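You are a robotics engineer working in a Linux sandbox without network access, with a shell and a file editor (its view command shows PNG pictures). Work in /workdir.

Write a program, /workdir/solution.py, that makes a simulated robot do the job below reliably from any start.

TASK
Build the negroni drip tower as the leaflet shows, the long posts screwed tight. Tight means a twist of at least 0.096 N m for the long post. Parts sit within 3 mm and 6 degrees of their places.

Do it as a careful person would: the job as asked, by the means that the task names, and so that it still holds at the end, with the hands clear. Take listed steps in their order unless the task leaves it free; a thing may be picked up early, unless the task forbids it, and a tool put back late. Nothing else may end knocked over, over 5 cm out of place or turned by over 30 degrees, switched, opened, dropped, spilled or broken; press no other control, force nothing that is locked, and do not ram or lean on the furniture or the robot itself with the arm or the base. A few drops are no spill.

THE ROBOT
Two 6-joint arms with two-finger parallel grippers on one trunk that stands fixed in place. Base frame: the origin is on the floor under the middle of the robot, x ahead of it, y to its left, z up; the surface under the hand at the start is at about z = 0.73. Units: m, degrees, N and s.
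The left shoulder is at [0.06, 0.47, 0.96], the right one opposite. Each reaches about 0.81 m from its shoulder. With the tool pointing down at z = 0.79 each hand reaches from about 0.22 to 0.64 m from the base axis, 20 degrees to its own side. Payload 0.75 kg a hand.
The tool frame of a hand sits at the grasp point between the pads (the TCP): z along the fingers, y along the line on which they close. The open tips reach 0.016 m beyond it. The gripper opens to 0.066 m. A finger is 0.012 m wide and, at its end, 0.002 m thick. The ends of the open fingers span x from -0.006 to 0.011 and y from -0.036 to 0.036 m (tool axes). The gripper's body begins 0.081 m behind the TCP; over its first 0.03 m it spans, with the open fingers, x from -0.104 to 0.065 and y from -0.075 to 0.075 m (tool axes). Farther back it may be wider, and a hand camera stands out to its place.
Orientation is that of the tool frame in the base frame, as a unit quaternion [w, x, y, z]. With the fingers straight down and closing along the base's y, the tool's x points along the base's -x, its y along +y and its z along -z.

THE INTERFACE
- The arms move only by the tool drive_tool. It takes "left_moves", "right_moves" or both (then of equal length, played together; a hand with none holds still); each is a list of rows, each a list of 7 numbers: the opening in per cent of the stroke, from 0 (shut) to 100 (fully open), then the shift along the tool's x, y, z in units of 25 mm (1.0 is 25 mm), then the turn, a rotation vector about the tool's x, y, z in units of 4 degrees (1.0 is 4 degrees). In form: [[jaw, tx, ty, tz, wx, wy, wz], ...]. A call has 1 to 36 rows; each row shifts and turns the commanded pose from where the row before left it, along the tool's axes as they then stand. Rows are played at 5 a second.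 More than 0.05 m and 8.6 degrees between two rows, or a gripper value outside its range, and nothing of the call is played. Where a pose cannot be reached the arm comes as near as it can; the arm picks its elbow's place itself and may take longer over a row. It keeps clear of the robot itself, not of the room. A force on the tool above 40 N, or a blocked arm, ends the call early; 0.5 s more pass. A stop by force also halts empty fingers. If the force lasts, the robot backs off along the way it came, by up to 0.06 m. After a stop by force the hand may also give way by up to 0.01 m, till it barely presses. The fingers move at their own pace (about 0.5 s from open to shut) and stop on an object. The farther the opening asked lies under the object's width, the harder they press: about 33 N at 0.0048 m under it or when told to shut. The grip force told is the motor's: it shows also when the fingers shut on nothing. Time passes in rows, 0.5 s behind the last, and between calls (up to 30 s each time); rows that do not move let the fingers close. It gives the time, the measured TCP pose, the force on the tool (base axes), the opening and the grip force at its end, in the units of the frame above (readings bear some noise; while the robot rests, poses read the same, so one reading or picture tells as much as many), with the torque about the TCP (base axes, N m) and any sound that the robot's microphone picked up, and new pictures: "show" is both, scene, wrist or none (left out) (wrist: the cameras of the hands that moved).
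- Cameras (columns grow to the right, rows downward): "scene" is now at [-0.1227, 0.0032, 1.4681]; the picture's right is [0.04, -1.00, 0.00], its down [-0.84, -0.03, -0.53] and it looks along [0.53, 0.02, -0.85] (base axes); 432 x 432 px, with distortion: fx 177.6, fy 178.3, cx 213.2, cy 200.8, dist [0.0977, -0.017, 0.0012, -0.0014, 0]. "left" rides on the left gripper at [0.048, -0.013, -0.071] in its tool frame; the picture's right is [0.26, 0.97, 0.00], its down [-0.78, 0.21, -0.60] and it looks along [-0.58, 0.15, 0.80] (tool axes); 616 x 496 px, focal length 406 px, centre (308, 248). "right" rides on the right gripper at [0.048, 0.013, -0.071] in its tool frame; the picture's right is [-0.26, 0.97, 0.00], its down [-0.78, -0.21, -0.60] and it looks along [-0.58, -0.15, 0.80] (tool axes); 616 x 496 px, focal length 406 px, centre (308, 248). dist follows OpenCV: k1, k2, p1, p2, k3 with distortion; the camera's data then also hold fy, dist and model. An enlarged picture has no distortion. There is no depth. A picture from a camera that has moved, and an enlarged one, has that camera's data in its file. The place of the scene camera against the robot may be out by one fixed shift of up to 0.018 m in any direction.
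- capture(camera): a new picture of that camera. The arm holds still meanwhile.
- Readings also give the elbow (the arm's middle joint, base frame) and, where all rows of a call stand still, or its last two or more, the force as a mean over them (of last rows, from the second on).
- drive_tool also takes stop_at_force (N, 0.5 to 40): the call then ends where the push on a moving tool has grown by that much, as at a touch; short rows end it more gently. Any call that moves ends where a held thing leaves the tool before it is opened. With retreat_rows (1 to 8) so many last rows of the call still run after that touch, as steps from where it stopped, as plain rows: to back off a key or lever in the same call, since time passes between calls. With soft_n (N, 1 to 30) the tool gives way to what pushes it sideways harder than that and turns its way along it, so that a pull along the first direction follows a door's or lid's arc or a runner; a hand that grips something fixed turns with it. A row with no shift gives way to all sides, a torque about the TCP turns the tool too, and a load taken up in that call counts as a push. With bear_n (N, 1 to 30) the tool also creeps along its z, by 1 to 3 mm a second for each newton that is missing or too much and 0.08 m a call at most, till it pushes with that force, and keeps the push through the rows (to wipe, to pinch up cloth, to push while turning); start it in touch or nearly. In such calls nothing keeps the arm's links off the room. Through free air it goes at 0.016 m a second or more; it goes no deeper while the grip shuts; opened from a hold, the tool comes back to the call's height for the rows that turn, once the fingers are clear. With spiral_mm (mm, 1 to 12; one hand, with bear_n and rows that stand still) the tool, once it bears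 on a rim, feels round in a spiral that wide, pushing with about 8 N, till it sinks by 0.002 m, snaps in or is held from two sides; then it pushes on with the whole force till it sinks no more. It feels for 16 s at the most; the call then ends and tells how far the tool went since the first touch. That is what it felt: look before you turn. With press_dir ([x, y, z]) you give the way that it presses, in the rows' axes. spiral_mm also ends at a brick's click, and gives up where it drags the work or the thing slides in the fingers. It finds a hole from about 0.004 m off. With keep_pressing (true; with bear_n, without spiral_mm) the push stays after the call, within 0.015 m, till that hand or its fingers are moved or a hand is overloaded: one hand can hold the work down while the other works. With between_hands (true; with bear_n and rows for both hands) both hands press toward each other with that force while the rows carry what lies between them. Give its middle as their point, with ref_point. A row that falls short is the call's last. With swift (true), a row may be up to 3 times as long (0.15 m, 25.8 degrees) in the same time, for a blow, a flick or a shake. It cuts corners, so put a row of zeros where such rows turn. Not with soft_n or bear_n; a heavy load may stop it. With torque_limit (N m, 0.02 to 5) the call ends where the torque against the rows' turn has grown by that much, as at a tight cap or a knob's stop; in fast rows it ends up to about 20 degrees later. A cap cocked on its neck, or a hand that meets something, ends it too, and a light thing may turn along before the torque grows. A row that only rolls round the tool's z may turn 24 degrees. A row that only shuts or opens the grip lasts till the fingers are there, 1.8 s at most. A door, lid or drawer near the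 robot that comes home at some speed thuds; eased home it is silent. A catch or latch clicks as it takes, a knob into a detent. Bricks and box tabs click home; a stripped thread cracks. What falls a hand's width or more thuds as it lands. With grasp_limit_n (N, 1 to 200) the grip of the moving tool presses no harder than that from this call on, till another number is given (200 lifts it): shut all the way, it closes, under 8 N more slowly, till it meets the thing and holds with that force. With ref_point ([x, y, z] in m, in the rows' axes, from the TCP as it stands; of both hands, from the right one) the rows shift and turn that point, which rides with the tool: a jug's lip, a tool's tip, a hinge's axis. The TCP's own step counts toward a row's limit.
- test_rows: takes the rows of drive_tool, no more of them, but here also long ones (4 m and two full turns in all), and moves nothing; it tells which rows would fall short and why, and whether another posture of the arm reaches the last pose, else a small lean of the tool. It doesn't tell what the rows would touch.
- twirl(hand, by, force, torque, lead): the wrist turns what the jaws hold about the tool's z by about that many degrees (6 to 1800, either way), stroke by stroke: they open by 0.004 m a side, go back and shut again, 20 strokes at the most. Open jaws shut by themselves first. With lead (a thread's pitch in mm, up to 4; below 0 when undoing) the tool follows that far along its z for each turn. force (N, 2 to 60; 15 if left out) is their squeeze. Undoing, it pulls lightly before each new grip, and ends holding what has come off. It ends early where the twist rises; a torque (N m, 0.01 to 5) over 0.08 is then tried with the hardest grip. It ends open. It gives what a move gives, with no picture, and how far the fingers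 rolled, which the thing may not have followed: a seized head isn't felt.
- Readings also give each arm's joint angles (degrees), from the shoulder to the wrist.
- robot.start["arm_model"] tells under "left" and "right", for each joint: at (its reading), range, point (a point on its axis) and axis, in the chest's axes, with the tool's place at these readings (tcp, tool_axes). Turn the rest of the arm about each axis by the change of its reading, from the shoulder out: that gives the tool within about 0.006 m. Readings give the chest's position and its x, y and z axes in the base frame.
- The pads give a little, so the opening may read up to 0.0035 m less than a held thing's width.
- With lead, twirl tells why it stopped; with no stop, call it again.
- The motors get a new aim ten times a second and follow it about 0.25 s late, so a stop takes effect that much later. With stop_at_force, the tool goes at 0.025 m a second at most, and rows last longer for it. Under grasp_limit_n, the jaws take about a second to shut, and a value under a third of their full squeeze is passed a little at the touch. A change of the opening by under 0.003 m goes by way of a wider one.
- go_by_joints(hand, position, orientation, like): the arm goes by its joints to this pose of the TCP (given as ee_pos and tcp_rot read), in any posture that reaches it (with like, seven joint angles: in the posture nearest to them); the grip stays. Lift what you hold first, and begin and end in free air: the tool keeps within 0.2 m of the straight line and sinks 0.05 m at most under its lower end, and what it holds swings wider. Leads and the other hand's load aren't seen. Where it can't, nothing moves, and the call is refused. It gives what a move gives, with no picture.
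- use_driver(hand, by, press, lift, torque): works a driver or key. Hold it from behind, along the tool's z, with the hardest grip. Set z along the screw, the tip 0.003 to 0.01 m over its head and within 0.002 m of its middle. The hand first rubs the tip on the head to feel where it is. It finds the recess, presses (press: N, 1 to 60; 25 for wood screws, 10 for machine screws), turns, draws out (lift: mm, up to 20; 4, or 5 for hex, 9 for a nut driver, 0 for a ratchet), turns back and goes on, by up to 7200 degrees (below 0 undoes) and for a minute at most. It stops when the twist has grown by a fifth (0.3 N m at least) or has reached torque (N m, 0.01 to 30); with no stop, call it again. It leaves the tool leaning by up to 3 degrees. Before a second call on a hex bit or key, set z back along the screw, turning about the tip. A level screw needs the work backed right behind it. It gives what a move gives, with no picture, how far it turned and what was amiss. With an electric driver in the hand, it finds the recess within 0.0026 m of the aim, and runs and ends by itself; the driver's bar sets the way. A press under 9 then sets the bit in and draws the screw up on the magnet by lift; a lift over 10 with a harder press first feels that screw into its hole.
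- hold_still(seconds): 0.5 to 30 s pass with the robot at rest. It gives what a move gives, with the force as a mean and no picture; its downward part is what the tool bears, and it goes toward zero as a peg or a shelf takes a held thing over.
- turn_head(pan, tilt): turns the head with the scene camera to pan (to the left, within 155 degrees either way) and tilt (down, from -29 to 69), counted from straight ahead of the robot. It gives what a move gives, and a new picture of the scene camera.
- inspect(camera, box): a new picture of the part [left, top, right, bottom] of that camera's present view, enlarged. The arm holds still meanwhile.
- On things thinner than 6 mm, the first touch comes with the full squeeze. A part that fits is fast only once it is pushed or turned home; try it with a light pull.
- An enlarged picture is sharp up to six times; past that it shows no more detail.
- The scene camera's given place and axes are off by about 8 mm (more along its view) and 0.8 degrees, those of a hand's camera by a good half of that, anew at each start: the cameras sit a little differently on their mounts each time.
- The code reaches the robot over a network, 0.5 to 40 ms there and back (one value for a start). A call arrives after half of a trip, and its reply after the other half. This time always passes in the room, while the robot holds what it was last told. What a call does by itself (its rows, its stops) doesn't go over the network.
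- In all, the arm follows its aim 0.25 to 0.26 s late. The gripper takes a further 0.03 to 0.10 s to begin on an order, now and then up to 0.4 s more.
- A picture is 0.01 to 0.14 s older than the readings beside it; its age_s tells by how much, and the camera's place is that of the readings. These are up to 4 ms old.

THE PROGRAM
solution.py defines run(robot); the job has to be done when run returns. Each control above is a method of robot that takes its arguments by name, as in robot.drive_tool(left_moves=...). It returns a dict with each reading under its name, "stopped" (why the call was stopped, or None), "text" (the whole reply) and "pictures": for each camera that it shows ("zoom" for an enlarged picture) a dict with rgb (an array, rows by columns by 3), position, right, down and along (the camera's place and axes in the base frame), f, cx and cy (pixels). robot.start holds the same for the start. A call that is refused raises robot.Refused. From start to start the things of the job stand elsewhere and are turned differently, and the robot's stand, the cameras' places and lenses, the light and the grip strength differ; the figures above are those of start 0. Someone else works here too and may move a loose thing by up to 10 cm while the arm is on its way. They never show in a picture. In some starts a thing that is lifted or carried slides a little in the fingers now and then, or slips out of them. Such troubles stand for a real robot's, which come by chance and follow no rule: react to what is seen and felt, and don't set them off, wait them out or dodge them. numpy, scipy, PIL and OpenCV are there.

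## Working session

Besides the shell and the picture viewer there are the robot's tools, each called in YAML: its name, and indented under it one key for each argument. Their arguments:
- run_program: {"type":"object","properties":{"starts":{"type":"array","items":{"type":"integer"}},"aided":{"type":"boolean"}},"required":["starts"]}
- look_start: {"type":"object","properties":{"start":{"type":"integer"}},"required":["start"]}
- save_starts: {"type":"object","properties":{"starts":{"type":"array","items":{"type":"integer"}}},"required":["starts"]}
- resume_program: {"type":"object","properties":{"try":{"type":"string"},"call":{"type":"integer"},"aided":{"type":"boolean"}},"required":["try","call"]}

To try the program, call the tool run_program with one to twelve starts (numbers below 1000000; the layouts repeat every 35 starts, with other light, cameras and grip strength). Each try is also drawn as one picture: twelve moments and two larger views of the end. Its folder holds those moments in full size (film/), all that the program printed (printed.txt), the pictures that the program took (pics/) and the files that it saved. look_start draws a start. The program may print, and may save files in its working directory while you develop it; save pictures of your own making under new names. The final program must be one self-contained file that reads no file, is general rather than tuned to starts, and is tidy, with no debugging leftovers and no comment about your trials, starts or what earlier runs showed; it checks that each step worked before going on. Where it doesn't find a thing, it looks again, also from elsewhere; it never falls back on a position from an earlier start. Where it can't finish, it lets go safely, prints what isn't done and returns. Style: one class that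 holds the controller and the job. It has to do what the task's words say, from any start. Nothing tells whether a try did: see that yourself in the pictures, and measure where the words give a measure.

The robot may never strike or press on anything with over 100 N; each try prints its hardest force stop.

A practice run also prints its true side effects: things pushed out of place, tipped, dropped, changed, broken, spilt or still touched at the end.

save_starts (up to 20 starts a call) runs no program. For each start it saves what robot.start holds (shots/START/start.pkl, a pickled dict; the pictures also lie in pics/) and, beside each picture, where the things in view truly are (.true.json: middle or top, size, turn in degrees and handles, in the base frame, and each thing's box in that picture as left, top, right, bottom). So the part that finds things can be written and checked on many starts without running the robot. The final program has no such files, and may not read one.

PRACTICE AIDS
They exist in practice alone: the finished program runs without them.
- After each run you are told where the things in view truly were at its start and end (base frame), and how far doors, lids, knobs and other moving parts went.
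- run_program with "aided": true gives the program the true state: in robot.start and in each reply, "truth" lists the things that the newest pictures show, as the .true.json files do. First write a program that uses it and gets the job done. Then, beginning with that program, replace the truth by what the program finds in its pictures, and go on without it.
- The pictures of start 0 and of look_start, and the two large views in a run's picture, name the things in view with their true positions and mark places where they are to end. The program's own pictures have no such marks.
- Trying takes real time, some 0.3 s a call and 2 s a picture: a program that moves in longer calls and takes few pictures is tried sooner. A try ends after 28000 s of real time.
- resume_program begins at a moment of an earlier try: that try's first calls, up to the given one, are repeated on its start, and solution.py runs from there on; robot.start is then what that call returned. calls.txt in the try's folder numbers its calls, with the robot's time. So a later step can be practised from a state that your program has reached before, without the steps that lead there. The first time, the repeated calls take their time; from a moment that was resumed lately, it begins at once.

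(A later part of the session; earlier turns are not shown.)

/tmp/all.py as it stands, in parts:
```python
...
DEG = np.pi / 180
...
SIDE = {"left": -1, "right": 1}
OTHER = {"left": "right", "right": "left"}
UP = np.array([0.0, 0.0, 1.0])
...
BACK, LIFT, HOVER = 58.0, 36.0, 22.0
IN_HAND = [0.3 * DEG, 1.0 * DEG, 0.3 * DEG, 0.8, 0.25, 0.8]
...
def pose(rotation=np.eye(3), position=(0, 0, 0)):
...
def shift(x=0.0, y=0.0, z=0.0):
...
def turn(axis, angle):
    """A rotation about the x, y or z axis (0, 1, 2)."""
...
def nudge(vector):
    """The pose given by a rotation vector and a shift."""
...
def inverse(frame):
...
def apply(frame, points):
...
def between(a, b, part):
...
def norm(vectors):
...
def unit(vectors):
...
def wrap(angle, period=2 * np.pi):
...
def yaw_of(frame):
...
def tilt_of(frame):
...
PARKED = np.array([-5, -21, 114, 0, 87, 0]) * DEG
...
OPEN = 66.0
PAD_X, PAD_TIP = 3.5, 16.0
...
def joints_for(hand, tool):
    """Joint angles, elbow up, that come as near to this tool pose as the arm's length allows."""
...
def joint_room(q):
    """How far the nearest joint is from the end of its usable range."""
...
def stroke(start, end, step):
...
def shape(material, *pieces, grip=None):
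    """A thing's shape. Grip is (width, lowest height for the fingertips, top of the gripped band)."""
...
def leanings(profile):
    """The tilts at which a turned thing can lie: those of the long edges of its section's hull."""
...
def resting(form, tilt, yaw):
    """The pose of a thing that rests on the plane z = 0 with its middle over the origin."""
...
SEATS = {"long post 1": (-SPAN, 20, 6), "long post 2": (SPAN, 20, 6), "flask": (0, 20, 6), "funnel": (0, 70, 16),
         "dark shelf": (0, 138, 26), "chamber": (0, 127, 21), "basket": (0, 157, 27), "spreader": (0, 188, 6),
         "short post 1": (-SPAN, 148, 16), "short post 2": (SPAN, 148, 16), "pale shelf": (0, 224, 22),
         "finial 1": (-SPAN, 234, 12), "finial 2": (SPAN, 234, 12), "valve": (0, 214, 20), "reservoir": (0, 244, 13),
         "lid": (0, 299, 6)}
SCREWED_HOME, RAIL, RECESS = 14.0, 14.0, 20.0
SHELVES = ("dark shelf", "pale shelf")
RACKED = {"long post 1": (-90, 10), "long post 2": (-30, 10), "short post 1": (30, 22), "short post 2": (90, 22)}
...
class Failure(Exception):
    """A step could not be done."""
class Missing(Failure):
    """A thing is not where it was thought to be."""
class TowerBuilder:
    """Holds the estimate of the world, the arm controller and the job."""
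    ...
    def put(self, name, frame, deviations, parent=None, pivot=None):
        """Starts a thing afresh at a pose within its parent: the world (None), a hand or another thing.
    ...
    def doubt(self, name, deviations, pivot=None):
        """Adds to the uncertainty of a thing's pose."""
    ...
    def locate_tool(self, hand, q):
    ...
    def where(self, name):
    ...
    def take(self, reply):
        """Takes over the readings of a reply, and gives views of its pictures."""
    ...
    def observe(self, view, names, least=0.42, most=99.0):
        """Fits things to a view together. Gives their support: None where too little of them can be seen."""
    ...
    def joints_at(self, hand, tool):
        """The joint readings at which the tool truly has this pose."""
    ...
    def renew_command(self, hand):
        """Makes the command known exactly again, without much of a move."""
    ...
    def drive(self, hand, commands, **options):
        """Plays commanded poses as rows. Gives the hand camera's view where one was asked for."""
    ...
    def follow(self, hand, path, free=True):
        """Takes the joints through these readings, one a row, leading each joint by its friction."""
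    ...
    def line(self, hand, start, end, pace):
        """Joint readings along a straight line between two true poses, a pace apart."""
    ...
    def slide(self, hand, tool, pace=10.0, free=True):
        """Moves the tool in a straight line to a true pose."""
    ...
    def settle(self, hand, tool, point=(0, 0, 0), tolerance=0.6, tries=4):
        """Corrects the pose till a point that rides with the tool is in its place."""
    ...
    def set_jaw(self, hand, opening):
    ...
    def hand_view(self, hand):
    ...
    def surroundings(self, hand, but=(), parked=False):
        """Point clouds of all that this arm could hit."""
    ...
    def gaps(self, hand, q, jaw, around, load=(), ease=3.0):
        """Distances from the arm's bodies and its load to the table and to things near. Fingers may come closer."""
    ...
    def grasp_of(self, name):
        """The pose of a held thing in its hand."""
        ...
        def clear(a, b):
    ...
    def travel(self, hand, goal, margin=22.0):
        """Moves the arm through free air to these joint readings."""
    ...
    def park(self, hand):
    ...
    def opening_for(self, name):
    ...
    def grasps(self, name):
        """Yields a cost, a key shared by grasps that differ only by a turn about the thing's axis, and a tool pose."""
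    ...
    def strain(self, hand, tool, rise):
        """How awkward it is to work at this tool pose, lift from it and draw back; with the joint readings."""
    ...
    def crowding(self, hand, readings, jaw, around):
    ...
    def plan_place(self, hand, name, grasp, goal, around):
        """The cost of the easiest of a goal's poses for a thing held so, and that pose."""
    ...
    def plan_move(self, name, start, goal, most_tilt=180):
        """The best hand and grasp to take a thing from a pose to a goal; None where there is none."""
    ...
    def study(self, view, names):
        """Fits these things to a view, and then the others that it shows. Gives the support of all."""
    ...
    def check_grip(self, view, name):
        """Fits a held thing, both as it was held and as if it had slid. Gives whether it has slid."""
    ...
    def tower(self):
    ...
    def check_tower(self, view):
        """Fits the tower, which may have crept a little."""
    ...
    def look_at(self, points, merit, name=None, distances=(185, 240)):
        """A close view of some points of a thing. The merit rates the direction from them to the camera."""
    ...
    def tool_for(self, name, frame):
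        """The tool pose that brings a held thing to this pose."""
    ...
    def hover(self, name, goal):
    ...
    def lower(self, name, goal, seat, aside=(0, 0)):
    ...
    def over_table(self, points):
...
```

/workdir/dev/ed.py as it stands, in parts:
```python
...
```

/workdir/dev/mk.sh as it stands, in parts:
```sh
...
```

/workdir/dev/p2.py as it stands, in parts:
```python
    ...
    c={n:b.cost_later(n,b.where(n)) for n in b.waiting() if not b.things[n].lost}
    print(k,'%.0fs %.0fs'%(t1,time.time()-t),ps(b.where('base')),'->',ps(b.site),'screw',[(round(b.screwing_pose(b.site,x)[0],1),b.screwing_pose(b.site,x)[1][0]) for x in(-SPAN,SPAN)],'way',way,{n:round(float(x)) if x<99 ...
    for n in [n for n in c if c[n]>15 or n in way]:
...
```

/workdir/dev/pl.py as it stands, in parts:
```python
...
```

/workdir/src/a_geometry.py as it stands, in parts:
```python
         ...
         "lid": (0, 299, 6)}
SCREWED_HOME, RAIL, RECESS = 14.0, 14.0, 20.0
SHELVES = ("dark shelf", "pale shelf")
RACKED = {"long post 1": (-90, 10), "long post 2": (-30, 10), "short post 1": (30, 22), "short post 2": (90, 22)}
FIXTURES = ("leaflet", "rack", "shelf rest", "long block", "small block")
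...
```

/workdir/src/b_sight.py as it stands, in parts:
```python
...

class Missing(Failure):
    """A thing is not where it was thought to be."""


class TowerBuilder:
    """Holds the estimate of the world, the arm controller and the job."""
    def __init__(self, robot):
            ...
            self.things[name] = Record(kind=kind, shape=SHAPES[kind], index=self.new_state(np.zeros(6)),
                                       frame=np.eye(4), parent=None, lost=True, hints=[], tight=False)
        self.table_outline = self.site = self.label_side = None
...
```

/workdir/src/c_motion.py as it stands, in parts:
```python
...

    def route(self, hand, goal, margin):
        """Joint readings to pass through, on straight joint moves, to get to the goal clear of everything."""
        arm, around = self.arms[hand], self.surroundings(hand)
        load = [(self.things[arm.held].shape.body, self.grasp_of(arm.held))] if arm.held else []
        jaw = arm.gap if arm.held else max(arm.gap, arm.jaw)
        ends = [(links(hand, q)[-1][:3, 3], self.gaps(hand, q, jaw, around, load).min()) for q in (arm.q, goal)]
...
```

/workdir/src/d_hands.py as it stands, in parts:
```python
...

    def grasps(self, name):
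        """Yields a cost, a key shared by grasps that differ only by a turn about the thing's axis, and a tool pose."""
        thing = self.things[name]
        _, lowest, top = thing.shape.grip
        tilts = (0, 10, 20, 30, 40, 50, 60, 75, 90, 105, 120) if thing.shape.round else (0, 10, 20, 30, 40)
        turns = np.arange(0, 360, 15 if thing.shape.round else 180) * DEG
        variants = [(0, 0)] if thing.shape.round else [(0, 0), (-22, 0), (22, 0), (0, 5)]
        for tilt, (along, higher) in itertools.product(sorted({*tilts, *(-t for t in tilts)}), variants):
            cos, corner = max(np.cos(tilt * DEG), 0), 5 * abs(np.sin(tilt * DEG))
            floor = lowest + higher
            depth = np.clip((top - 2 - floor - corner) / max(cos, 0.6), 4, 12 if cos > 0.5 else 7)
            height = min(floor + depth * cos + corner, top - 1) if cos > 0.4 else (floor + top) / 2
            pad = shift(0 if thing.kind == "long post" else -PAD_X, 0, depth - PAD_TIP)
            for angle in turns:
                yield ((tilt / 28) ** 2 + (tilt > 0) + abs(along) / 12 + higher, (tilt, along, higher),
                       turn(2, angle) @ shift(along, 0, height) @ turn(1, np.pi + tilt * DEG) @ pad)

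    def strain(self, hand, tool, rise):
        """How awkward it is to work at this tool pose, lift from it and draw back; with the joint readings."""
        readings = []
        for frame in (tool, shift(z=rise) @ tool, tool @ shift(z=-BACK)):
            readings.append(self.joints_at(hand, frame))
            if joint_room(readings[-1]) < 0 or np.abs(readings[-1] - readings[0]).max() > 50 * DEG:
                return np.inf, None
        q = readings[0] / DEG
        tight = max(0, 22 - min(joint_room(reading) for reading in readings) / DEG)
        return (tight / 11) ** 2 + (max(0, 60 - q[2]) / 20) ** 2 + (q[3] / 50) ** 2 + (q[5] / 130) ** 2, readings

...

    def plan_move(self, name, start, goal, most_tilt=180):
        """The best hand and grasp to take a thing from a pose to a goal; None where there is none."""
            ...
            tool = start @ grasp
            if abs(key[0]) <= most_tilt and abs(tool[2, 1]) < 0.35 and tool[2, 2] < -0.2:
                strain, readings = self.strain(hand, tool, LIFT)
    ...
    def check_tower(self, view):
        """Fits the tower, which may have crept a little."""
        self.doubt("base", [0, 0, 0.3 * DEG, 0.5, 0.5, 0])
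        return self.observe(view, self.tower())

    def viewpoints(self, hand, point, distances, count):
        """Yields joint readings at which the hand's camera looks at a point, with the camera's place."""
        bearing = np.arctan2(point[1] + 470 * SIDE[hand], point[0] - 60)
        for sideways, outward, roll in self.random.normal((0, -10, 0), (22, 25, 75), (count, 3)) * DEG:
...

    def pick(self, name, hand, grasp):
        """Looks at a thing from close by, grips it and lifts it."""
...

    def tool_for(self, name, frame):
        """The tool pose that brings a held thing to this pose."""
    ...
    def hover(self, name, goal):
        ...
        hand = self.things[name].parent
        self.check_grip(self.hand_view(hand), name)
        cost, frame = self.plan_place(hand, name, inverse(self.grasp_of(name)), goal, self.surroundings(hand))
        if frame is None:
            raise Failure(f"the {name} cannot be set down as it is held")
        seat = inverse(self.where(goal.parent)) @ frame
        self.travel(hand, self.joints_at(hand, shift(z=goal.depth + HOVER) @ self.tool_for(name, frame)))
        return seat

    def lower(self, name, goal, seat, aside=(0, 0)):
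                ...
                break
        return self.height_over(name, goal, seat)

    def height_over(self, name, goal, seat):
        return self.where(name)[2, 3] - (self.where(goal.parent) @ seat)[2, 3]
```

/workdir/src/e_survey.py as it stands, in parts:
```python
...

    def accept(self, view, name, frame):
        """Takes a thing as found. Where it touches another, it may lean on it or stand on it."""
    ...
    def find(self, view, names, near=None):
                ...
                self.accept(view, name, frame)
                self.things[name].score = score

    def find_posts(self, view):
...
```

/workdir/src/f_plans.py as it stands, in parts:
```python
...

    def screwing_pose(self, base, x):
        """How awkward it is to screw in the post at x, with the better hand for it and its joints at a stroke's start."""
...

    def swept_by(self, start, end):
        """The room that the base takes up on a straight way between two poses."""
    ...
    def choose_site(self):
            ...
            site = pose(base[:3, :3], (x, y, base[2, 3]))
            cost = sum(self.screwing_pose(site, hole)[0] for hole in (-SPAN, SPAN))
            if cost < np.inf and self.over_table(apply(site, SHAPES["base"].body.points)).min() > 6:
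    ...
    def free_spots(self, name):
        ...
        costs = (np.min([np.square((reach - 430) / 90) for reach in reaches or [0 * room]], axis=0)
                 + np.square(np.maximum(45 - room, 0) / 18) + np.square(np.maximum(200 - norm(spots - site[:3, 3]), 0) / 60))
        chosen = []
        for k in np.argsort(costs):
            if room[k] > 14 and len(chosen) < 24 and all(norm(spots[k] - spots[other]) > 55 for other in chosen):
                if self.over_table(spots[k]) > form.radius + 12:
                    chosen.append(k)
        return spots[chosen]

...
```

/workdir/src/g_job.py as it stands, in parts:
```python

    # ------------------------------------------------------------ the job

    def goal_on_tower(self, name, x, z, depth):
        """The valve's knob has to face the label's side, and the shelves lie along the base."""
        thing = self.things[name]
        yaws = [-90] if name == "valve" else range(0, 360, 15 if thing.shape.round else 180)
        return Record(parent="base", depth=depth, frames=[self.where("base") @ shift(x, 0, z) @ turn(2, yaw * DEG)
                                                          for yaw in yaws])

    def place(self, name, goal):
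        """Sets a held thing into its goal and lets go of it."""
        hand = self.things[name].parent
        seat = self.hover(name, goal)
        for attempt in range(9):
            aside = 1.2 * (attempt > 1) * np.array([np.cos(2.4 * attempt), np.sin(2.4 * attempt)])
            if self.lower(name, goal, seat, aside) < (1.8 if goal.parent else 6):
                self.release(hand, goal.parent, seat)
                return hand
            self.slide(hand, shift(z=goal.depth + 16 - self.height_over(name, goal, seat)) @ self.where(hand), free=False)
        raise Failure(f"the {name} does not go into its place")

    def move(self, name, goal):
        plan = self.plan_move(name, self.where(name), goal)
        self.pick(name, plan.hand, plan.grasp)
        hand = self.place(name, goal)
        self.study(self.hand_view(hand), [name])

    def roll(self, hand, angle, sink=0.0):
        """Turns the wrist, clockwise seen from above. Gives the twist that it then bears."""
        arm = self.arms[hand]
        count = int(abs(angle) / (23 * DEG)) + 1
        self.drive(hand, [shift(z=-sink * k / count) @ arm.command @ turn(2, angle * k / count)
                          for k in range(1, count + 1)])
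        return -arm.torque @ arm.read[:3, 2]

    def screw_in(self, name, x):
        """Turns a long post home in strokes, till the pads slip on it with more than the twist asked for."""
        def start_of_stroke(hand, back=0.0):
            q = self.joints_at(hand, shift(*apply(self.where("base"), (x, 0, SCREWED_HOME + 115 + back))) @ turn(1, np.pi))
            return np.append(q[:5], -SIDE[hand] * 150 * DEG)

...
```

```bash
cd /workdir && cat > dev/x10.py <<'E'
def run(robot):
    b=Dev(Spy(robot))
    try:
        for hand in SIDE: b.park(hand)
        hand='left';a=b.arms[hand]
        def test(T):
            T0=shift(380,248,900)@pose(T[:3,:3]);rows=[];c=a.command
            for F in (T0,shift(*T[:2,3],900)@pose(T[:3,:3]),T):
                s=inverse(c)@F;rows.append([100,*s[:3,3]/25,*Rotation.from_matrix(s[:3,:3]).as_rotvec()/(4*DEG)]);c=F
            return robot.test_rows(left_moves=np.array(rows).tolist())['text']
        for yaw in (90,0,180):
            for z in (740,753,770):
                for x in (290,270,255,245,235,225,215,205,195):
                    T=shift(x,248,z)@turn(2,yaw*DEG)@turn(1,np.pi);t=test(T)
                    q=joints_for(hand,T);g=b.gaps(hand,q,66,b.surroundings(hand))
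                    say(yaw,z,x,'%.0f'%g.min(),t[:300].replace('\n',' | '))
    except Exception: print(traceback.format_exc()[-600:])
E
dev/mk.sh x10.py
```

```text
(no output)
```

run_program:
  starts: [15]
  aided: true

```text
start 15: the program ran to its end; ended at 18 s after 85 calls; force stops 0; side effects: none; picture: runs/021_start15/film.png
truly, at the start (base frame, m): tower base middle [0.386, 0.028, 0.743], turned -94.0 degrees; short post middle [0.538, 0.265, 0.801], turned -67.0 degrees; finial middle [0.535, -0.055, 0.743], turned -104.0 degrees; short post middle [0.561, 0.21, 0.801], turned -67.0 degrees; finial middle [0.284, 0.085, 0.743], turned -76.0 degrees; dark shelf middle [0.243, 0.248, 0.749], turned -87.0 degrees; pale shelf middle [0.343, 0.254, 0.749], turned -87.0 degrees; flask middle [0.614, -0.018, 0.763], turned 167.0 degrees; copper funnel middle [0.554, -0.346, 0.746], turned 54.0 degrees; infusion chamber middle [0.547, -0.142, 0.758], turned -179.0 degrees; peel basket middle [0.344, -0.198, 0.748], turned -79.0 degrees; drip spreader middle [0.274, -0.118, 0.737], turned 17.0 degrees; drip valve middle [0.276, -0.39, 0.751], turned -120.0 degrees; reservoir middle [0.425, -0.446, 0.755], turned -13.0 degrees; reservoir lid middle [0.256, -0.286, 0.743], turned 4.0 degrees; long post middle [0.49, 0.375, 0.815], turned 113.0 degrees
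truly, at the end (base frame, m): tower base middle [0.386, 0.028, 0.743], turned -94.0 degrees; short post middle [0.538, 0.265, 0.801], turned -67.0 degrees; finial middle [0.535, -0.055, 0.743], turned -104.0 degrees; short post middle [0.561, 0.21, 0.801], turned -67.0 degrees; finial middle [0.284, 0.085, 0.743], turned -76.0 degrees; dark shelf middle [0.243, 0.248, 0.749], turned -87.0 degrees; pale shelf middle [0.343, 0.254, 0.749], turned -87.0 degrees; flask middle [0.614, -0.018, 0.763], turned 167.0 degrees; copper funnel middle [0.554, -0.346, 0.746], turned 54.0 degrees; infusion chamber middle [0.547, -0.142, 0.758], turned -179.0 degrees; peel basket middle [0.344, -0.198, 0.748], turned -79.0 degrees; drip spreader middle [0.274, -0.118, 0.737], turned 17.0 degrees; drip valve middle [0.276, -0.39, 0.751], turned -120.0 degrees; reservoir middle [0.425, -0.446, 0.755], turned -13.0 degrees; reservoir lid middle [0.256, -0.286, 0.743], turned 4.0 degrees; long post middle [0.49, 0.375, 0.815], turned 113.0 degrees
```

```bash
cd /workdir && cut -c1-170 runs/021_start15/log.txt | awk 'NR<32 || NR%3==0' | head -60
```

```text
  go 2 l 26 q [ -5 -21 114   0  87   0] err [1.15 1.18 1.52] 0.42 F [6.6 0.9 3.3] gap 66.0
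  go 4 r 34 q [ -5 -21 114   0  87   0] err [-0.75 -0.08  0.52] 0.23 F [5.7 0.1 2.5] gap 66.0
90 740 290 -3 every row is in reach
90 740 270 -3 every row is in reach
90 740 255 -3 left hand would fall short: row 3 (row 3: the arm would meet the robot's body; short by 0.019 m and 0.0 degrees; another posture of the arm reaches the last
90 740 245 -10 left hand would fall short: row 3 (row 3: the arm would meet the robot's body; short by 0.022 m and 0.0 degrees; no clear posture reaches the last pose fro
90 740 235 -14 left hand would fall short: row 3 (row 3: the arm would meet the robot's body; short by 0.058 m and 0.0 degrees; no clear posture reaches the last pose fro
90 740 225 -14 left hand would fall short: row 3 (row 3: the arm would meet the robot's body; short by 0.083 m and 0.0 degrees; no clear posture reaches the last pose fro
90 740 215 -14 left hand would fall short: row 3 (row 3: the arm would meet the robot's body; short by 0.103 m and 0.0 degrees; no clear posture reaches the last pose fro
90 740 205 -24 left hand would fall short: row 3 (row 3: the arm would meet the robot's body; short by 0.11 m and 0.0 degrees; no clear posture reaches the last pose from
90 740 195 -34 left hand would fall short: row 3 (row 3: the arm would meet the robot's body; short by 0.11 m and 0.0 degrees; no clear posture reaches the last pose from
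90 753 290 10 every row is in reach
90 753 270 10 every row is in reach
90 753 255 -0 every row is in reach
90 753 245 -1 left hand would fall short: row 3 (row 3: the arm would meet the robot's body; short by 0.007 m and 0.0 degrees; no clear posture reaches the last pose from
90 753 235 -1 left hand would fall short: row 3 (row 3: the arm would meet the robot's body; short by 0.041 m and 0.0 degrees; no clear posture reaches the last pose from
90 753 225 -4 left hand would fall short: row 3 (row 3: the arm would meet the robot's body; short by 0.068 m and 0.0 degrees; no clear posture reaches the last pose from
90 753 215 -14 left hand would fall short: row 3 (row 3: the arm would meet the robot's body; short by 0.089 m and 0.0 degrees; no clear posture reaches the last pose fro
90 753 205 -24 left hand would fall short: row 3 (row 3: the arm would meet the robot's body; short by 0.096 m and 0.0 degrees; no clear posture reaches the last pose fro
90 753 195 -34 left hand would fall short: row 3 (row 3: the arm would meet the robot's body; short by 0.096 m and 0.0 degrees; no clear posture reaches the last pose fro
90 770 290 27 every row is in reach
90 770 270 16 every row is in reach
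90 770 255 12 every row is in reach
90 770 245 3 every row is in reach
90 770 235 -6 left hand would fall short: row 3 (row 3: the arm would meet the robot's body; short by 0.026 m and 0.0 degrees; no clear posture reaches the last pose from
90 770 225 -9 left hand would fall short: row 3 (row 3: the arm would meet the robot's body; short by 0.051 m and 0.0 degrees; no clear posture reaches the last pose from
90 770 215 -14 left hand would fall short: row 3 (row 3: the arm would meet the robot's body; short by 0.072 m and 0.0 degrees; no clear posture reaches the last pose fro
90 770 205 -24 left hand would fall short: row 3 (row 3: the arm would meet the robot's body; short by 0.08 m and 0.0 degrees; no clear posture reaches the last pose from
90 770 195 -27 left hand would fall short: row 3 (row 3: the arm would meet the robot's body; short by 0.08 m and 0.0 degrees; no clear posture reaches the last pose from
0 740 290 -3 every row is in reach
0 740 270 -3 every row is in reach
0 740 245 -3 every row is in reach
0 740 215 -26 left hand would fall short: row 3 (row 3: the arm would meet the robot's body; short by 0.024 m and 0.0 degrees; no clear posture reaches the last pose from
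0 753 290 10 every row is in reach
0 753 245 -0 every row is in reach
0 753 215 -13 left hand would fall short: row 3 (row 3: the arm would meet the robot's body; short by 0.013 m and 0.0 degrees; no clear posture reaches the last pose from
0 770 290 27 every row is in reach
0 770 245 4 every row is in reach
0 770 215 4 every row is in reach
180 740 290 -3 left hand would fall short: row 1, 2, 3 (row 1: joint 6 at its end (1 is at the shoulder); short by 0.059 m and 34.0 degrees; another posture of the arm re
180 740 245 -14 left hand would fall short: row 1, 2, 3 (row 1: joint 6 at its end (1 is at the shoulder); short by 0.059 m and 34.0 degrees; no clear posture reaches the
180 740 215 -14 left hand would fall short: row 1, 2, 3 (row 1: joint 6 at its end (1 is at the shoulder); short by 0.059 m and 34.0 degrees; no clear posture reaches the
180 753 290 6 left hand would fall short: row 1, 2, 3 (row 1: joint 6 at its end (1 is at the shoulder); short by 0.059 m and 34.0 degrees; another posture of the arm rea
180 753 245 -1 left hand would fall short: row 1, 2, 3 (row 1: joint 6 at its end (1 is at the shoulder); short by 0.059 m and 34.0 degrees; another posture of the arm re
180 753 215 -1 left hand would fall short: row 1, 2, 3 (row 1: joint 6 at its end (1 is at the shoulder); short by 0.059 m and 34.0 degrees; another posture of the arm re
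180 770 290 16 left hand would fall short: row 1, 2, 3 (row 1: joint 6 at its end (1 is at the shoulder); short by 0.059 m and 34.0 degrees; another posture of the arm re
180 770 245 16 left hand would fall short: row 1, 2, 3 (row 1: joint 6 at its end (1 is at the shoulder); short by 0.059 m and 34.0 degrees; another posture of the arm re
180 770 215 16 left hand would fall short: row 1, 2, 3 (row 1: joint 6 at its end (1 is at the shoulder); short by 0.059 m and 34.0 degrees; another posture of the arm re
```

```bash
cd /workdir && ls runs/021_start15 && rm -rf /tmp/src_v3 && cp -r src /tmp/src_v3 && cat > /tmp/e.py <<'E'
exec(open('/workdir/dev/ed.py').read())
cut('d','    def grasps(self, name):','    def strain(','''    def grasps(self, name):
        """Yields a cost, a key shared by grasps that differ only by a turn about the thing's axis, and a tool pose."""
        thing = self.things[name]
        _, lowest, top = thing.shape.grip
        if thing.shape.round:
            tilts, turns = (0, 10, 20, 30, 40, 50, 60, 75, 90, 105, 120), np.arange(0, 360, 15) * DEG
            variants = [(0, 0, 0)]
        else:
            tilts, turns = (0, 10, 20, 30, 40), (0, np.pi)
            variants = [(0, 0, 0), (-22, 0, 0), (22, 0, 0), (0, 5, 0), (0, 3, -5), (0, 3, 5)]
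        keys = [(tilt, *variant) for tilt in sorted({*tilts, *(-tilt for tilt in tilts)}) for variant in variants]
        if thing.shape.round and top - lowest > 14:
            keys += [(way * tilt, 0, top - lowest - 12, 0) for way in (-1, 1) for tilt in (35, 45, 55)]
        for key in keys:
            tilt, along, higher, lean = key
            cos, corner = max(np.cos(tilt * DEG), 0), 5 * abs(np.sin(tilt * DEG))
            floor = lowest + higher
            depth = np.clip((top - 2 - floor - corner) / max(cos, 0.6), 4, 12 if cos > 0.5 else 7)
            height = min(floor + depth * cos + corner, top - 1) if cos > 0.4 else (floor + top) / 2
            pad = shift(0 if thing.kind == "long post" else -PAD_X, 0, depth - PAD_TIP)
            cost = (tilt / 28) ** 2 + (tilt > 0) + abs(along) / 12 + min(higher, 5) + abs(lean) / 2
            for angle in turns:
                knob_hidden = 1 + np.cos(angle) + 6 * np.sin(angle) ** 4 if name == "valve" else 0
                yield (cost + knob_hidden, key, turn(2, angle) @ shift(along, 0, height) @ turn(1, np.pi + tilt * DEG)
                       @ turn(0, lean * DEG) @ pad)

''')
sub('d','if joint_room(readings[-1]) < 0 or','if joint_room(readings[-1]) < -2 * DEG or')
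sub('d','def plan_move(self, name, start, goal, most_tilt=180):','def plan_move(self, name, start, goal):')
sub('d','if abs(key[0]) <= most_tilt and abs(tool[2, 1])','if abs(tool[2, 1])')
sub('f','''                 + np.square(np.maximum(45 - room, 0) / 18) + np.square(np.maximum(200 - norm(spots - site[:3, 3]), 0) / 60))''',
'''                 + np.square(np.maximum(45 - room, 0) / 18) + np.square(np.maximum(200 - norm(spots - site[:3, 3]), 0) / 60)
                 + np.square(np.maximum(110 - self.over_table(spots), 0) / 45))''')
sub('f','''        for k in np.argsort(costs):
            if room[k] > 14 and len(chosen) < 24 and all(norm(spots[k] - spots[other]) > 55 for other in chosen):
                if self.over_table(spots[k]) > form.radius + 12:
                    chosen.append(k)
''','''        for k in np.argsort(costs):
            if room[k] > 14 and len(chosen) < 24 and all(norm(spots[k] - spots[other]) > 55 for other in chosen):
                if self.over_table(spots[k]) > form.radius + 15:
                    chosen.append(k)
''')
cut('f','    def screwing_pose(','    def swept_by(','''    def over_post(self, hand, base, x):
        """The tool pose at which a hand grips the long post at x from above, at the start of a stroke."""
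        q = self.joints_at(hand, shift(*apply(base, (x, 0, SCREWED_HOME + 115))) @ turn(1, np.pi))
        return self.locate_tool(hand, np.append(q[:5], -SIDE[hand] * STROKE / 2))[0]

    def screwing_hand(self, base, x):
        """How awkward it is to screw in the post at x, and the better hand for it."""
        options = []
        for hand in SIDE:
            tool = self.over_post(hand, base, x)
            if norm((tool[:3, 3] - apply(base, (x, 0, 0)))[:2]) < 1:
                options.append((self.strain(hand, tool @ turn(2, STROKE / 2), LIFT)[0], hand))
        return min(options, default=(np.inf, None))

''')
sub('f','self.screwing_pose(site, hole)[0]','self.screwing_hand(site, hole)[0]')
sub('a','SCREWED_HOME, RAIL, RECESS = 14.0, 14.0, 20.0','SCREWED_HOME, RAIL, RECESS = 14.0, 14.0, 20.0\nSTROKE, TIGHT = 300 * DEG, 0.14\nAWKWARD = 15.0')
E
python3 /tmp/e.py; sed -i "s/screwing_pose/screwing_hand/g" dev/p1.py dev/p2.py; export OMP_NUM_THREADS=1; (python3 dev/p2.py 2 6 0 1 > /tmp/o1 2>&1 &  python3 dev/p2.py 15 9 7 16 > /tmp/o2 2>&1; wait); cat /tmp/o1 /tmp/o2
```

```text
calls.txt
film
film.png
log.txt
pics
printed.txt
solution.py
2 2s 6s [469 -98 y99 t0] -> [344 -18 y99 t0] screw [(np.float64(0.0), 'r'), (np.float64(0.0), 'l')] way ['basket'] {'flask': 9, 'basket': 'X', 'finial 1': 15}
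2     basket [340 26 y-0 t0] inf -> 1 [480 392 y0 t0] 0s
6 5s 11s [540 117 y91 t0] -> [358 24 y91 t0] screw [(np.float64(0.0), 'r'), (np.float64(0.0), 'l')] way ['finial 1', 'finial 2', 'lid'] {'flask': 9, 'finial 1': 'X', 'finial 2': 'X', 'reservoir': 'X', 'lid': 'X'}
6     finial 1 [384 98 y-0 t0] inf -> 11 [480 572 y0 t0] 4s
6     finial 2 [341 91 y-0 t0] inf -> 9 [480 572 y0 t0] 2s
6     reservoir [647 9 y-0 t0] inf -> inf None 2s
6     lid [375 5 y-0 t0] inf -> 2 [468 596 y0 t0] 0s
0 4s 9s [469 85 y95 t0] -> [302 52 y95 t0] screw [(np.float64(0.0), 'r'), (np.float64(0.0), 'l')] way ['funnel', 'finial 2'] {'flask': 14, 'funnel': 'X', 'spreader': 11, 'finial 1': 13, 'finial 2': 'X', 'valve': 9}
0     funnel [333 73 y-0 t0] inf -> 0 [480 560 y0 t0] 0s
0     finial 2 [340 138 y-0 t0] inf -> 9 [492 488 y0 t0] 3s
1 3s 10s [459 65 y91 t0] -> [288 38 y91 t0] screw [(np.float64(0.0), 'r'), (np.float64(0.0), 'l')] way ['basket', 'finial 2'] {'flask': 12, 'basket': 12, 'finial 2': 'X', 'reservoir': 27}
1     basket [318 -27 y-0 t0] 12 -> 1 [480 560 y0 t0] 0s
1     finial 2 [300 57 y-0 t0] inf -> 9 [480 560 y0 t0] 3s
1     reservoir [590 -176 y-152 t88] 27 -> 24 [492 -459 y90 t55] 6s
15 11s 17s [382 37 y87 t0] -> [302 38 y87 t0] screw [(np.float64(0.0), 'r'), (np.float64(0.0), 'l')] way ['finial 2'] {'flask': 'X', 'dark shelf': 'X', 'finial 2': 'X'}
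15     flask [611 -7 y0 t0] inf -> 24 [456 548 y0 t0] 9s
15     dark shelf [236 256 y94 t0] inf -> inf None 13s
15     finial 2 [279 93 y-0 t0] inf -> 9 [492 488 y0 t0] 3s
9 4s 8s [375 11 y98 t0] -> [344 24 y98 t0] screw [(np.float64(0.0), 'r'), (np.float64(0.0), 'l')] way [] {'flask': 8, 'finial 1': 15, 'finial 2': 'X', 'valve': 'X', 'reservoir': 9}
9     finial 1 [261 -62 y-0 t0] 15 -> 10 [492 -472 y0 t0] 4s
9     finial 2 [321 -414 y0 t0] inf -> inf None 23s
9     valve [355 -405 y3 t65] inf -> 18 [432 -479 y-90 t0] 5s
7 2s 7s [538 114 y178 t0] -> [330 38 y178 t0] screw [(np.float64(0.0), 'l'), (np.float64(0.0), 'l')] way ['funnel', 'valve', 'lid'] {'flask': 9, 'funnel': 'X', 'valve': 11, 'lid': 'X'}
7     funnel [367 75 y-0 t0] inf -> 0 [480 560 y0 t0] 0s
7     valve [297 101 y13 t0] 11 -> 1 [485 560 y180 t0] 2s
7     lid [446 -16 y-0 t0] inf -> 3 [480 560 y0 t0] 0s
16 4s 9s [505 24 y155 t0] -> [358 66 y155 t0] screw [(np.float64(0.3), 'l'), (np.float64(0.0), 'l')] way ['finial 2'] {'flask': 9, 'short post 2': 8, 'finial 2': 'X'}
16     finial 2 [363 34 y-0 t0] inf -> 10 [492 476 y0 t0] 3s
```

```bash
cd /workdir && cat > /tmp/e.py <<'E'
exec(open('/workdir/dev/ed.py').read())
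sub('d','(0, 5, 0), (0, 3, -5), (0, 3, 5)]','(0, 5, 0), (0, 3, -5), (0, 3, 5), (0, 3, -10), (0, 3, 10)]')
cut('b','class Missing(Failure):','class TowerBuilder:','')
sub('b','hints=[], tight=False)','hints=[], tight=False, reseated=0)')
sub('e','''    def accept(self, view, name, frame):''','''    def miss(self, name):
        self.lose(name)
        raise Failure(f"the {name} is not where it was")

    def accept(self, view, name, frame):''')
cut('d','    def pick(self, name, hand, grasp):','    def tool_for(','''    def look_before(self, hand, name):
        """Makes sure, from close by, that a thing is still there."""
        self.doubt(name, [0, 0, 0 if self.things[name].shape.round else 0.5 * DEG, 1.5, 1.5, 0])
        support = self.study(self.hand_view(hand), [name])[name]
        if support is not None and support < 0.42:
            self.miss(name)

    def pick(self, name, hand, grasp):
        """Looks at a thing from close by, grips it and lifts it."""
        self.park(OTHER[hand])
        self.arms[hand].jaw = self.opening_for(name)
        self.travel(hand, self.joints_at(hand, self.where(name) @ grasp @ shift(z=-BACK)))
        self.look_before(hand, name)
        tool = self.where(name) @ grasp
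        self.slide(hand, tool @ shift(z=-0.6 * BACK))
        self.slide(hand, tool, pace=8)
        self.settle(hand, tool, tolerance=0.9, tries=3)
        self.grip(name, hand)
        self.slide(hand, shift(z=LIFT) @ self.where(hand), pace=7, free=False)

    def grip(self, name, hand):
        """Shuts the fingers on a thing, which they centre and more or less square between them."""
        arm, thing = self.arms[hand], self.things[name]
        self.set_jaw(hand, 0)
        if not -5 < arm.gap - thing.shape.grip[0] < 2.5:
            self.set_jaw(hand, self.opening_for(name))
            self.miss(name)
        frame, across = inverse(self.where(hand)) @ self.where(name), np.array([0.0, 1.0, 0.0])
        pad = apply(inverse(frame), (PAD_X, 0, 8))
        touch = pad * ((0, 0, 1) if thing.shape.round else (1, 0, 1))
        side = unit(frame[1, :3] * (1, 1, 0)) if thing.shape.round else across * np.sign(frame[1, 1])
        squaring = np.cross(frame[:3, :3] @ side, across)
        squared = nudge([*squaring, 0, 0, 0]) @ frame
        squared[:3, 3] += apply(frame, touch) * (1, 0, 1) - apply(squared, touch)
        thing.hints = [self.where(name)]
        self.put(name, squared, np.add(IN_HAND, [*0.6 * np.abs(squaring), 0, 0, 0]), hand, pivot=(PAD_X, 0, 8))
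        if name == "valve":
            spin = thing.index[2]
            self.covariance[spin, spin] += (4 * DEG) ** 2
        arm.held = name

    def release(self, hand, parent, frame):
        """Opens the fingers and draws the hand back. The thing is taken to rest in its parent at this pose."""
        arm, name = self.arms[hand], self.arms[hand].held
        self.put(name, frame, [0.4 * DEG, 0.4 * DEG, 0, 0.6, 0.6, 0.4], parent)
        arm.held = None
        self.set_jaw(hand, self.opening_for(name))
        self.slide(hand, self.where(hand) @ shift(z=-BACK), pace=8, free=False)

''')
sub('d','''        seat = inverse(self.where(goal.parent)) @ frame
''','''        seat = inverse(self.where(goal.parent)) @ frame
        self.things[name].hints.append(frame)
''')
sub('d','''        self.doubt("base", [0, 0, 0.3 * DEG, 0.5, 0.5, 0])
        return self.observe(view, self.tower())
''','''        self.doubt("base", [0, 0, 0.3 * DEG, 0.5, 0.5, 0])
        support = self.observe(view, self.tower())
        if max((value for value in support.values() if value is not None), default=1.0) < 0.35:
            self.miss("base")
        return support
''')
sub('d','''        return self.height_over(name, goal, seat)

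''','''        self.check_grip(self.hand_view(hand), name)
        return self.height_over(name, goal, seat)

''')
open('/workdir/src/g_job.py','w').write('''
    # ------------------------------------------------------------ the job

    def place(self, name, goal):
        """Sets a held thing into its goal and lets go of it. Gives the view after that."""
        hand = self.things[name].parent
        seat = self.hover(name, goal)
        for attempt in range(9):
            aside = 1.2 * (attempt > 1) * np.array([np.cos(2.4 * attempt), np.sin(2.4 * attempt)])
            if self.lower(name, goal, seat, aside) < (1.8 if goal.parent else 4):
                if not goal.parent:
                    seat[:2, 3] = self.where(name)[:2, 3]
                self.release(hand, goal.parent, seat)
                return self.hand_view(hand)
            self.slide(hand, shift(z=goal.depth + 16 - self.height_over(name, goal, seat)) @ self.where(hand), free=False)
        raise Failure(f"the {name} does not go into its place")

    def set_aside(self, name, goal):
        """Sets a held thing on the table and makes sure how it lies."""
        view = self.place(name, goal)
        self.doubt(name, [1 * DEG, 1 * DEG, 4 * DEG, 2, 2, 0.3])
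        if (self.study(view, [name])[name] or 0.0) < 0.7 or tilt_of(self.where(name)) > 15 * DEG:
            self.examine(name)
        if self.things[name].lost:
            self.miss(name)

    def relocate(self, name, worth=np.inf):
        """Moves a part to a free spot, if that and its step from there cost less than this. Gives whether it did."""
        for other in self.resting_on(name):
            self.relocate(other)
        cost, goal = self.plan_relocation(name)
        if cost >= worth:
            return False
        plan = self.plan_move(name, self.where(name), goal)
        self.pick(name, plan.hand, plan.grasp)
        self.set_aside(name, goal)
        return True

    def free_up(self, name):
        """Moves away the nearest loose neighbour that can be moved. Gives whether there was one."""
        loose = [other for other in self.waiting() if other not in (name, *SHELVES, *RACKED)]
        gaps = {other: self.nearness(name, self.where(name), [other]) for other in loose}
        return any(self.relocate(other) for other in sorted(loose, key=gaps.get) if gaps[other] < 70)

    def plan_hook(self):
        """The hand, and its tool pose against the base's position, that drags the base to its site most easily."""
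        base, best = self.where("base"), (np.inf, None, None)
        for hand in SIDE:
            around = self.surroundings(hand, but=["base"], parked=True)
            bearing = np.arctan2(base[1, 3] + 470 * SIDE[hand], base[0, 3] - 60)
            for lean, swing, roll in itertools.product((0, 10, 20, 30, 38, 45), (0, -15, 15, -30, 30), (0, 90, -90, 180)):
                if lean <= (45, 10, 25)[abs(roll) // 90] and (lean or not swing) and (abs(roll) != 90 or not lean):
                    hook = (turn(2, bearing + swing * DEG) @ shift(z=RECESS + 5 * np.sin(lean * DEG))
                            @ turn(1, np.pi - lean * DEG) @ turn(2, roll * DEG) @ shift(-PAD_X, 0, -PAD_TIP))
                    stops = [self.strain(hand, shift(*between(base, self.site, part)[:3, 3]) @ hook, LIFT)
                             for part in np.linspace(0, 1, 5)]
                    cost = (lean / 28) ** 2 + sum(strain for strain, _ in stops) / 3
                    if cost < best[0]:
                        cost += sum(self.crowding(hand, readings, 52, around) for _, readings in stops) / 3
                        best = min(best, (cost, hand, hook), key=lambda option: option[0])
        if best[1] is None:
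            raise Failure("the base cannot be dragged")
        return best[1:]

    def drag(self):
        """Spreads the fingers in the base's recess and pulls the base to its site."""
        hand, hook = self.plan_hook()
        arm = self.arms[hand]

        def tool(height):
            return shift(*self.where("base")[:3, 3] + height * UP) @ hook

        self.park(OTHER[hand])
        arm.jaw = 40
        self.travel(hand, self.joints_at(hand, tool(45)))
        self.look_before(hand, "base")
        self.slide(hand, tool(12), pace=6)
        self.settle(hand, tool(11), tolerance=1.2)
        aim = tool(-3)
        self.slide(hand, aim, pace=3, free=False)
        self.set_jaw(hand, OPEN)
        start, share = self.where(hand)[:3, 3], 1.0
        way = self.site[:3, 3] - self.where("base")[:3, 3]
        for _ in range(4 if arm.gap < 60 else 0):
            rest = (start + way - self.where(hand)[:3, 3]) * (1, 1, 0)
            if norm(rest) > 4:
                aim, last = shift(*share * rest) @ aim, aim
                self.follow(hand, self.line(hand, last, aim, 8), free=False)
                share = 0.8
        self.follow(hand, [arm.q], free=False)
        moved = (self.where(hand)[:3, 3] - start) * (1, 1, 0)
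        self.put("base", shift(*moved) @ self.where("base"), [0, 0, 6 * DEG, 4, 4, 0])
        self.set_jaw(hand, 40)
        self.slide(hand, shift(z=55) @ self.where(hand), free=False)
        view = self.look_at(self.where("base")[None, :3, 3], lambda way: way[2], "base", (260, 320))
        if (self.observe(view, ["base"])["base"] or 0.0) < 0.42:
            self.miss("base")

    def bring_base(self):
        """Brings the base to where both arms can work on it, moving aside what is in its way."""
        self.choose_site()
        for _ in range(3):
            if norm(self.site[:3, 3] - self.where("base")[:3, 3]) > 12:
                for name in self.in_the_way(self.site, self.clouds(self.waiting())):
                    if not (self.relocate(name) or self.free_up(name) and self.relocate(name)):
                        raise Failure(f"the {name} cannot be moved out of the base's way")
                self.drag()
        self.site = self.where("base")

    def look_ahead(self, names):
        """Moves those of the parts that the growing tower would put out of reach. Gives those still awkward."""
        awkward = []
        for name in [name for name in self.waiting() if name in names]:
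            cost = self.cost_later(name, self.where(name))
            if cost > AWKWARD and name not in (*SHELVES, *RACKED) and not self.relocate(name, worth=cost - 6):
                awkward += [name] * (cost == np.inf)
        return awkward

    def misfit(self, name):
        """How far a part is from its seat; 1 is as much as will do."""
        x, z, _ = SEATS[name]
        error = inverse(self.where("base") @ shift(x, 0, z)) @ self.where(name)
        yaw = (wrap(yaw_of(error) - 90 * DEG * self.label_side) if name == "valve"
               else 0 if self.things[name].shape.round else wrap(yaw_of(error), np.pi))
        loose = 3 if self.things[name].kind == "long post" else 1
        return max(norm(error[:2, 3]) / 2.5, abs(error[2, 3]) / 2.5 / loose, tilt_of(error) / (4 * DEG) / loose,
                   abs(yaw) / (4 * DEG))

    def check_seat(self, name, view):
        """Makes sure that a part sits in its seat, with a second look where the first leaves a doubt."""
        thing, seat = self.things[name], self.things[name].frame
        for second in (False, True):
            if second:
                facing = self.where(name)[:3, 0] * (name == "valve")
                view = self.look_at(apply(self.where(name), thing.shape.inside[:12]),
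                                    lambda way: 0.3 * way @ facing - abs(way[2] - 0.7), name)
            spin = 4 * DEG if name == "valve" else 0
            self.put(name, seat, [1.5 * DEG, 1.5 * DEG, spin, 0.8, 0.8, 2.0], "base")
            seen = (self.check_tower(view)[name] or 0.0) >= 0.42
            if seen and self.misfit(name) < 1:
                break
        if not seen:
            self.miss(name)
        if self.misfit(name) >= 1 and thing.reseated < 2:
            thing.reseated += 1
            self.put(name, self.where(name), [1 * DEG, 1 * DEG, spin, 1, 1, 1])
        else:
            self.put(name, seat, [0.3 * DEG, 0.3 * DEG, spin / 2, 0.4, 0.4, 0.2], "base")

    def install(self, name):
        """Takes a part to its seat, after moving what hinders that."""
        for other in self.resting_on(name):
            self.relocate(other)
        for _ in range(4):
            plan = self.plan_move(name, self.where(name), self.seat_of(name))
            if plan:
                self.pick(name, plan.hand, plan.grasp)
                return self.check_seat(name, self.place(name, self.seat_of(name)))
            if not self.relocate(name) and not self.free_up(name):
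                break
        raise Failure(f"there is no way to bring the {name} to its place")

    def roll(self, hand, angle, sink=0.0):
        """Turns the wrist, clockwise seen from above. Gives the twist that it then bears."""
        arm = self.arms[hand]
        count = int(abs(angle) / (23 * DEG)) + 1
        self.drive(hand, [shift(z=-sink * k / count) @ arm.command @ turn(2, angle * k / count)
                          for k in range(1, count + 1)])
        return -arm.torque @ arm.read[:3, 2]

    def screw_in(self, name):
        """Turns a long post home in strokes, till the pads slip on it with more than the twist asked for."""
        x = SEATS[name][0]
        hand = self.screwing_hand(self.where("base"), x)[1]
        if hand is None:
            raise Failure(f"the {name} is out of reach")
        arm, squeeze = self.arms[hand], 20.0
        self.park(OTHER[hand])
        arm.jaw = 38
        self.travel(hand, self.joints_at(hand, self.over_post(hand, self.where("base"), x) @ shift(z=-BACK)))
        for stroke in range(15):
            self.doubt(name, [0.4 * DEG, 0.4 * DEG, 0, 0.2, 0.2, 1.5], pivot=(x, 0, RECESS))
            self.doubt("base", [0, 0, 1 * DEG, 1, 1, 0])
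            self.check_tower(self.hand_view(hand))
            nearly_home = self.grasp_of(name)[2, 3] - SCREWED_HOME < 2.5 or stroke > 5
            tool = self.over_post(hand, self.where("base"), x)
            if stroke == 0:
                self.slide(hand, tool, pace=8)
            self.settle(hand, tool, tolerance=0.9, tries=2)
            arm.jaw = 0
            self.drive(hand, [arm.command] * 3, grasp_limit_n=squeeze)
            if arm.gap < 14:
                self.miss(name)
            self.roll(hand, STROKE - 20 * DEG, sink=2)
            twist = np.mean([self.roll(hand, 4 * DEG) for _ in range(5)]) if nearly_home else 0.0
            arm.jaw = 38
            self.drive(hand, [arm.command] * 2, grasp_limit_n=200)
            if twist > TIGHT:
                self.put(name, shift(x, 0, SCREWED_HOME), [0.1 * DEG, 0.1 * DEG, 0, 0.15, 0.15, 0.15], "base")
                self.things[name].tight = True
                self.doubt("base", [0, 0, 1 * DEG, 1, 1, 0])
                self.slide(hand, self.where(hand) @ shift(z=-BACK), free=False)
                self.check_tower(self.hand_view(hand))
                return
            if twist > 0.09 or stroke > 8:
                squeeze += 6
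            self.roll(hand, -SIDE[hand] * arm.q[5] - STROKE / 2, sink=-2)
        raise Failure(f"the {name} does not get tight")

    def undone(self):
        return [name for name in SEATS if self.things[name].parent != "base"
                or self.things[name].kind == "long post" and not self.things[name].tight]

    def work(self):
        """Takes stock, and does all that is still to do."""
        self.survey()
        if self.label_side is None:
            self.find_label()
        for name in self.waiting():
            if self.misfit(name) < 1:
                self.put(name, inverse(self.where("base")) @ self.where(name), np.zeros(6), "base")
                self.doubt(name, [0.3 * DEG, 0.3 * DEG, 0, 0.4, 0.4, 0.4])
        if len(self.waiting()) == len(SEATS):
            self.bring_base()
        self.site, awkward = self.where("base"), self.waiting()
        while self.undone():
            name = self.undone()[0]
            awkward = self.look_ahead(awkward)
            if name in self.waiting():
                self.install(name)
            else:
                self.screw_in(name)

    def put_down(self, name):
        """Sets a held thing down on the table, upright if it can be."""
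        form, hand = self.things[name].shape, self.things[name].parent
        around, grasp = self.surroundings(hand), inverse(self.grasp_of(name))
        for tilt in [0, *(leanings(form.pieces[0].profile) if form.round else ())]:
            for spot in self.free_spots(name):
                frames = [shift(*spot) @ resting(form, tilt, yaw * DEG) for yaw in range(0, 360, 15)]
                goal = Record(parent=None, depth=0, frames=frames)
                if self.plan_place(hand, name, grasp, goal, around)[0] < 30:
                    return self.set_aside(name, goal)
        raise Failure(f"there is no place to put the {name} down")

    def withdraw(self):
        """After a trouble: sees what the hands still hold, sets it down and gets them clear."""
        self.take(self.robot.hold_still(seconds=0.5))
        for hand, arm in self.arms.items():
            if arm.held and arm.gap < self.things[arm.held].shape.grip[0] - 6:
                self.lose(arm.held)
                arm.held = None
            if np.abs(arm.q - PARKED).max() > 4 * DEG:
                self.renew_command(hand)
                if not arm.held:
                    arm.jaw = min(arm.gap + 12, OPEN) if arm.gap < arm.jaw + 3 else min(arm.gap + 16, OPEN)
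                    self.drive(hand, [arm.command] * 3, grasp_limit_n=200)
                tool = self.where(hand)
                away = shift(z=LIFT) @ tool if arm.held else tool @ shift(z=-BACK)
                if self.gaps(hand, arm.q, arm.gap, self.surroundings(hand), self.load(hand)).min() < 10:
                    self.slide(hand, away, pace=7, free=False)
            if arm.held:
                self.put_down(arm.held)
            self.park(hand)

    def build(self):
        """Does the job, taking stock anew after each trouble."""
        trouble = None
        for _ in range(14):
            try:
                if trouble:
                    self.withdraw()
                self.work()
                self.withdraw()
                print("The tower is built.")
                return
            except (Failure, self.robot.Refused) as error:
                trouble = error
        try:
            self.withdraw()
        except (Failure, self.robot.Refused) as error:
            print("The hands are not clear:", error)
        print(f"Not done: {', '.join(self.undone())} ({trouble})")


def run(robot):
    TowerBuilder(robot).build()
''')
sub('c','''    def route(self, hand, goal, margin):''','''    def load(self, hand):
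        """The body that a hand holds, if any, with its pose in the hand."""
        name = self.arms[hand].held
        return [(self.things[name].shape.body, self.grasp_of(name))] if name else []

    def route(self, hand, goal, margin):''')
sub('c','''        arm, around = self.arms[hand], self.surroundings(hand)
        load = [(self.things[arm.held].shape.body, self.grasp_of(arm.held))] if arm.held else []
''','''        arm, around, load = self.arms[hand], self.surroundings(hand), self.load(hand)
''')
sub('e','''                self.things[name].score = score
''','')
E
python3 /tmp/e.py; python3 - <<'E'
import pickle
s=pickle.load(open('/workdir/shots/0/start.pkl','rb'));print(s.keys())
import json;t=json.load(open(sorted(__import__('glob').glob('/workdir/shots/0/pics/*scene*true.json'))[0]));print(type(t));print((t if isinstance(t,list) else list(t.values())[0])[:2])
E
tail -3 runs/021_start15/calls.txt | cut -c1-200
```

```text
dict_keys(['stopped', 'text', 'time_s', 'left_ee_pos', 'left_tcp_rot', 'left_force', 'left_torque', 'left_finger_gap', 'left_finger_force', 'left_joint angles', 'left_elbow', 'right_ee_pos', 'right_tcp_rot', 'right_force', 'right_torque', 'right_finger_gap', 'right_finger_force', 'right_joint angles', 'right_elbow', 'chest position', 'chest axes', 'head pan, tilt', 'pictures', 'arm_model'])
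<class 'dict'>
83 18.0 s test_rows
84 18.0 s test_rows
85 18.0 s test_rowsTraceback (most recent call last):
  File "<stdin>", line 3, in <module>
TypeError: 'float' object is not subscriptable
```

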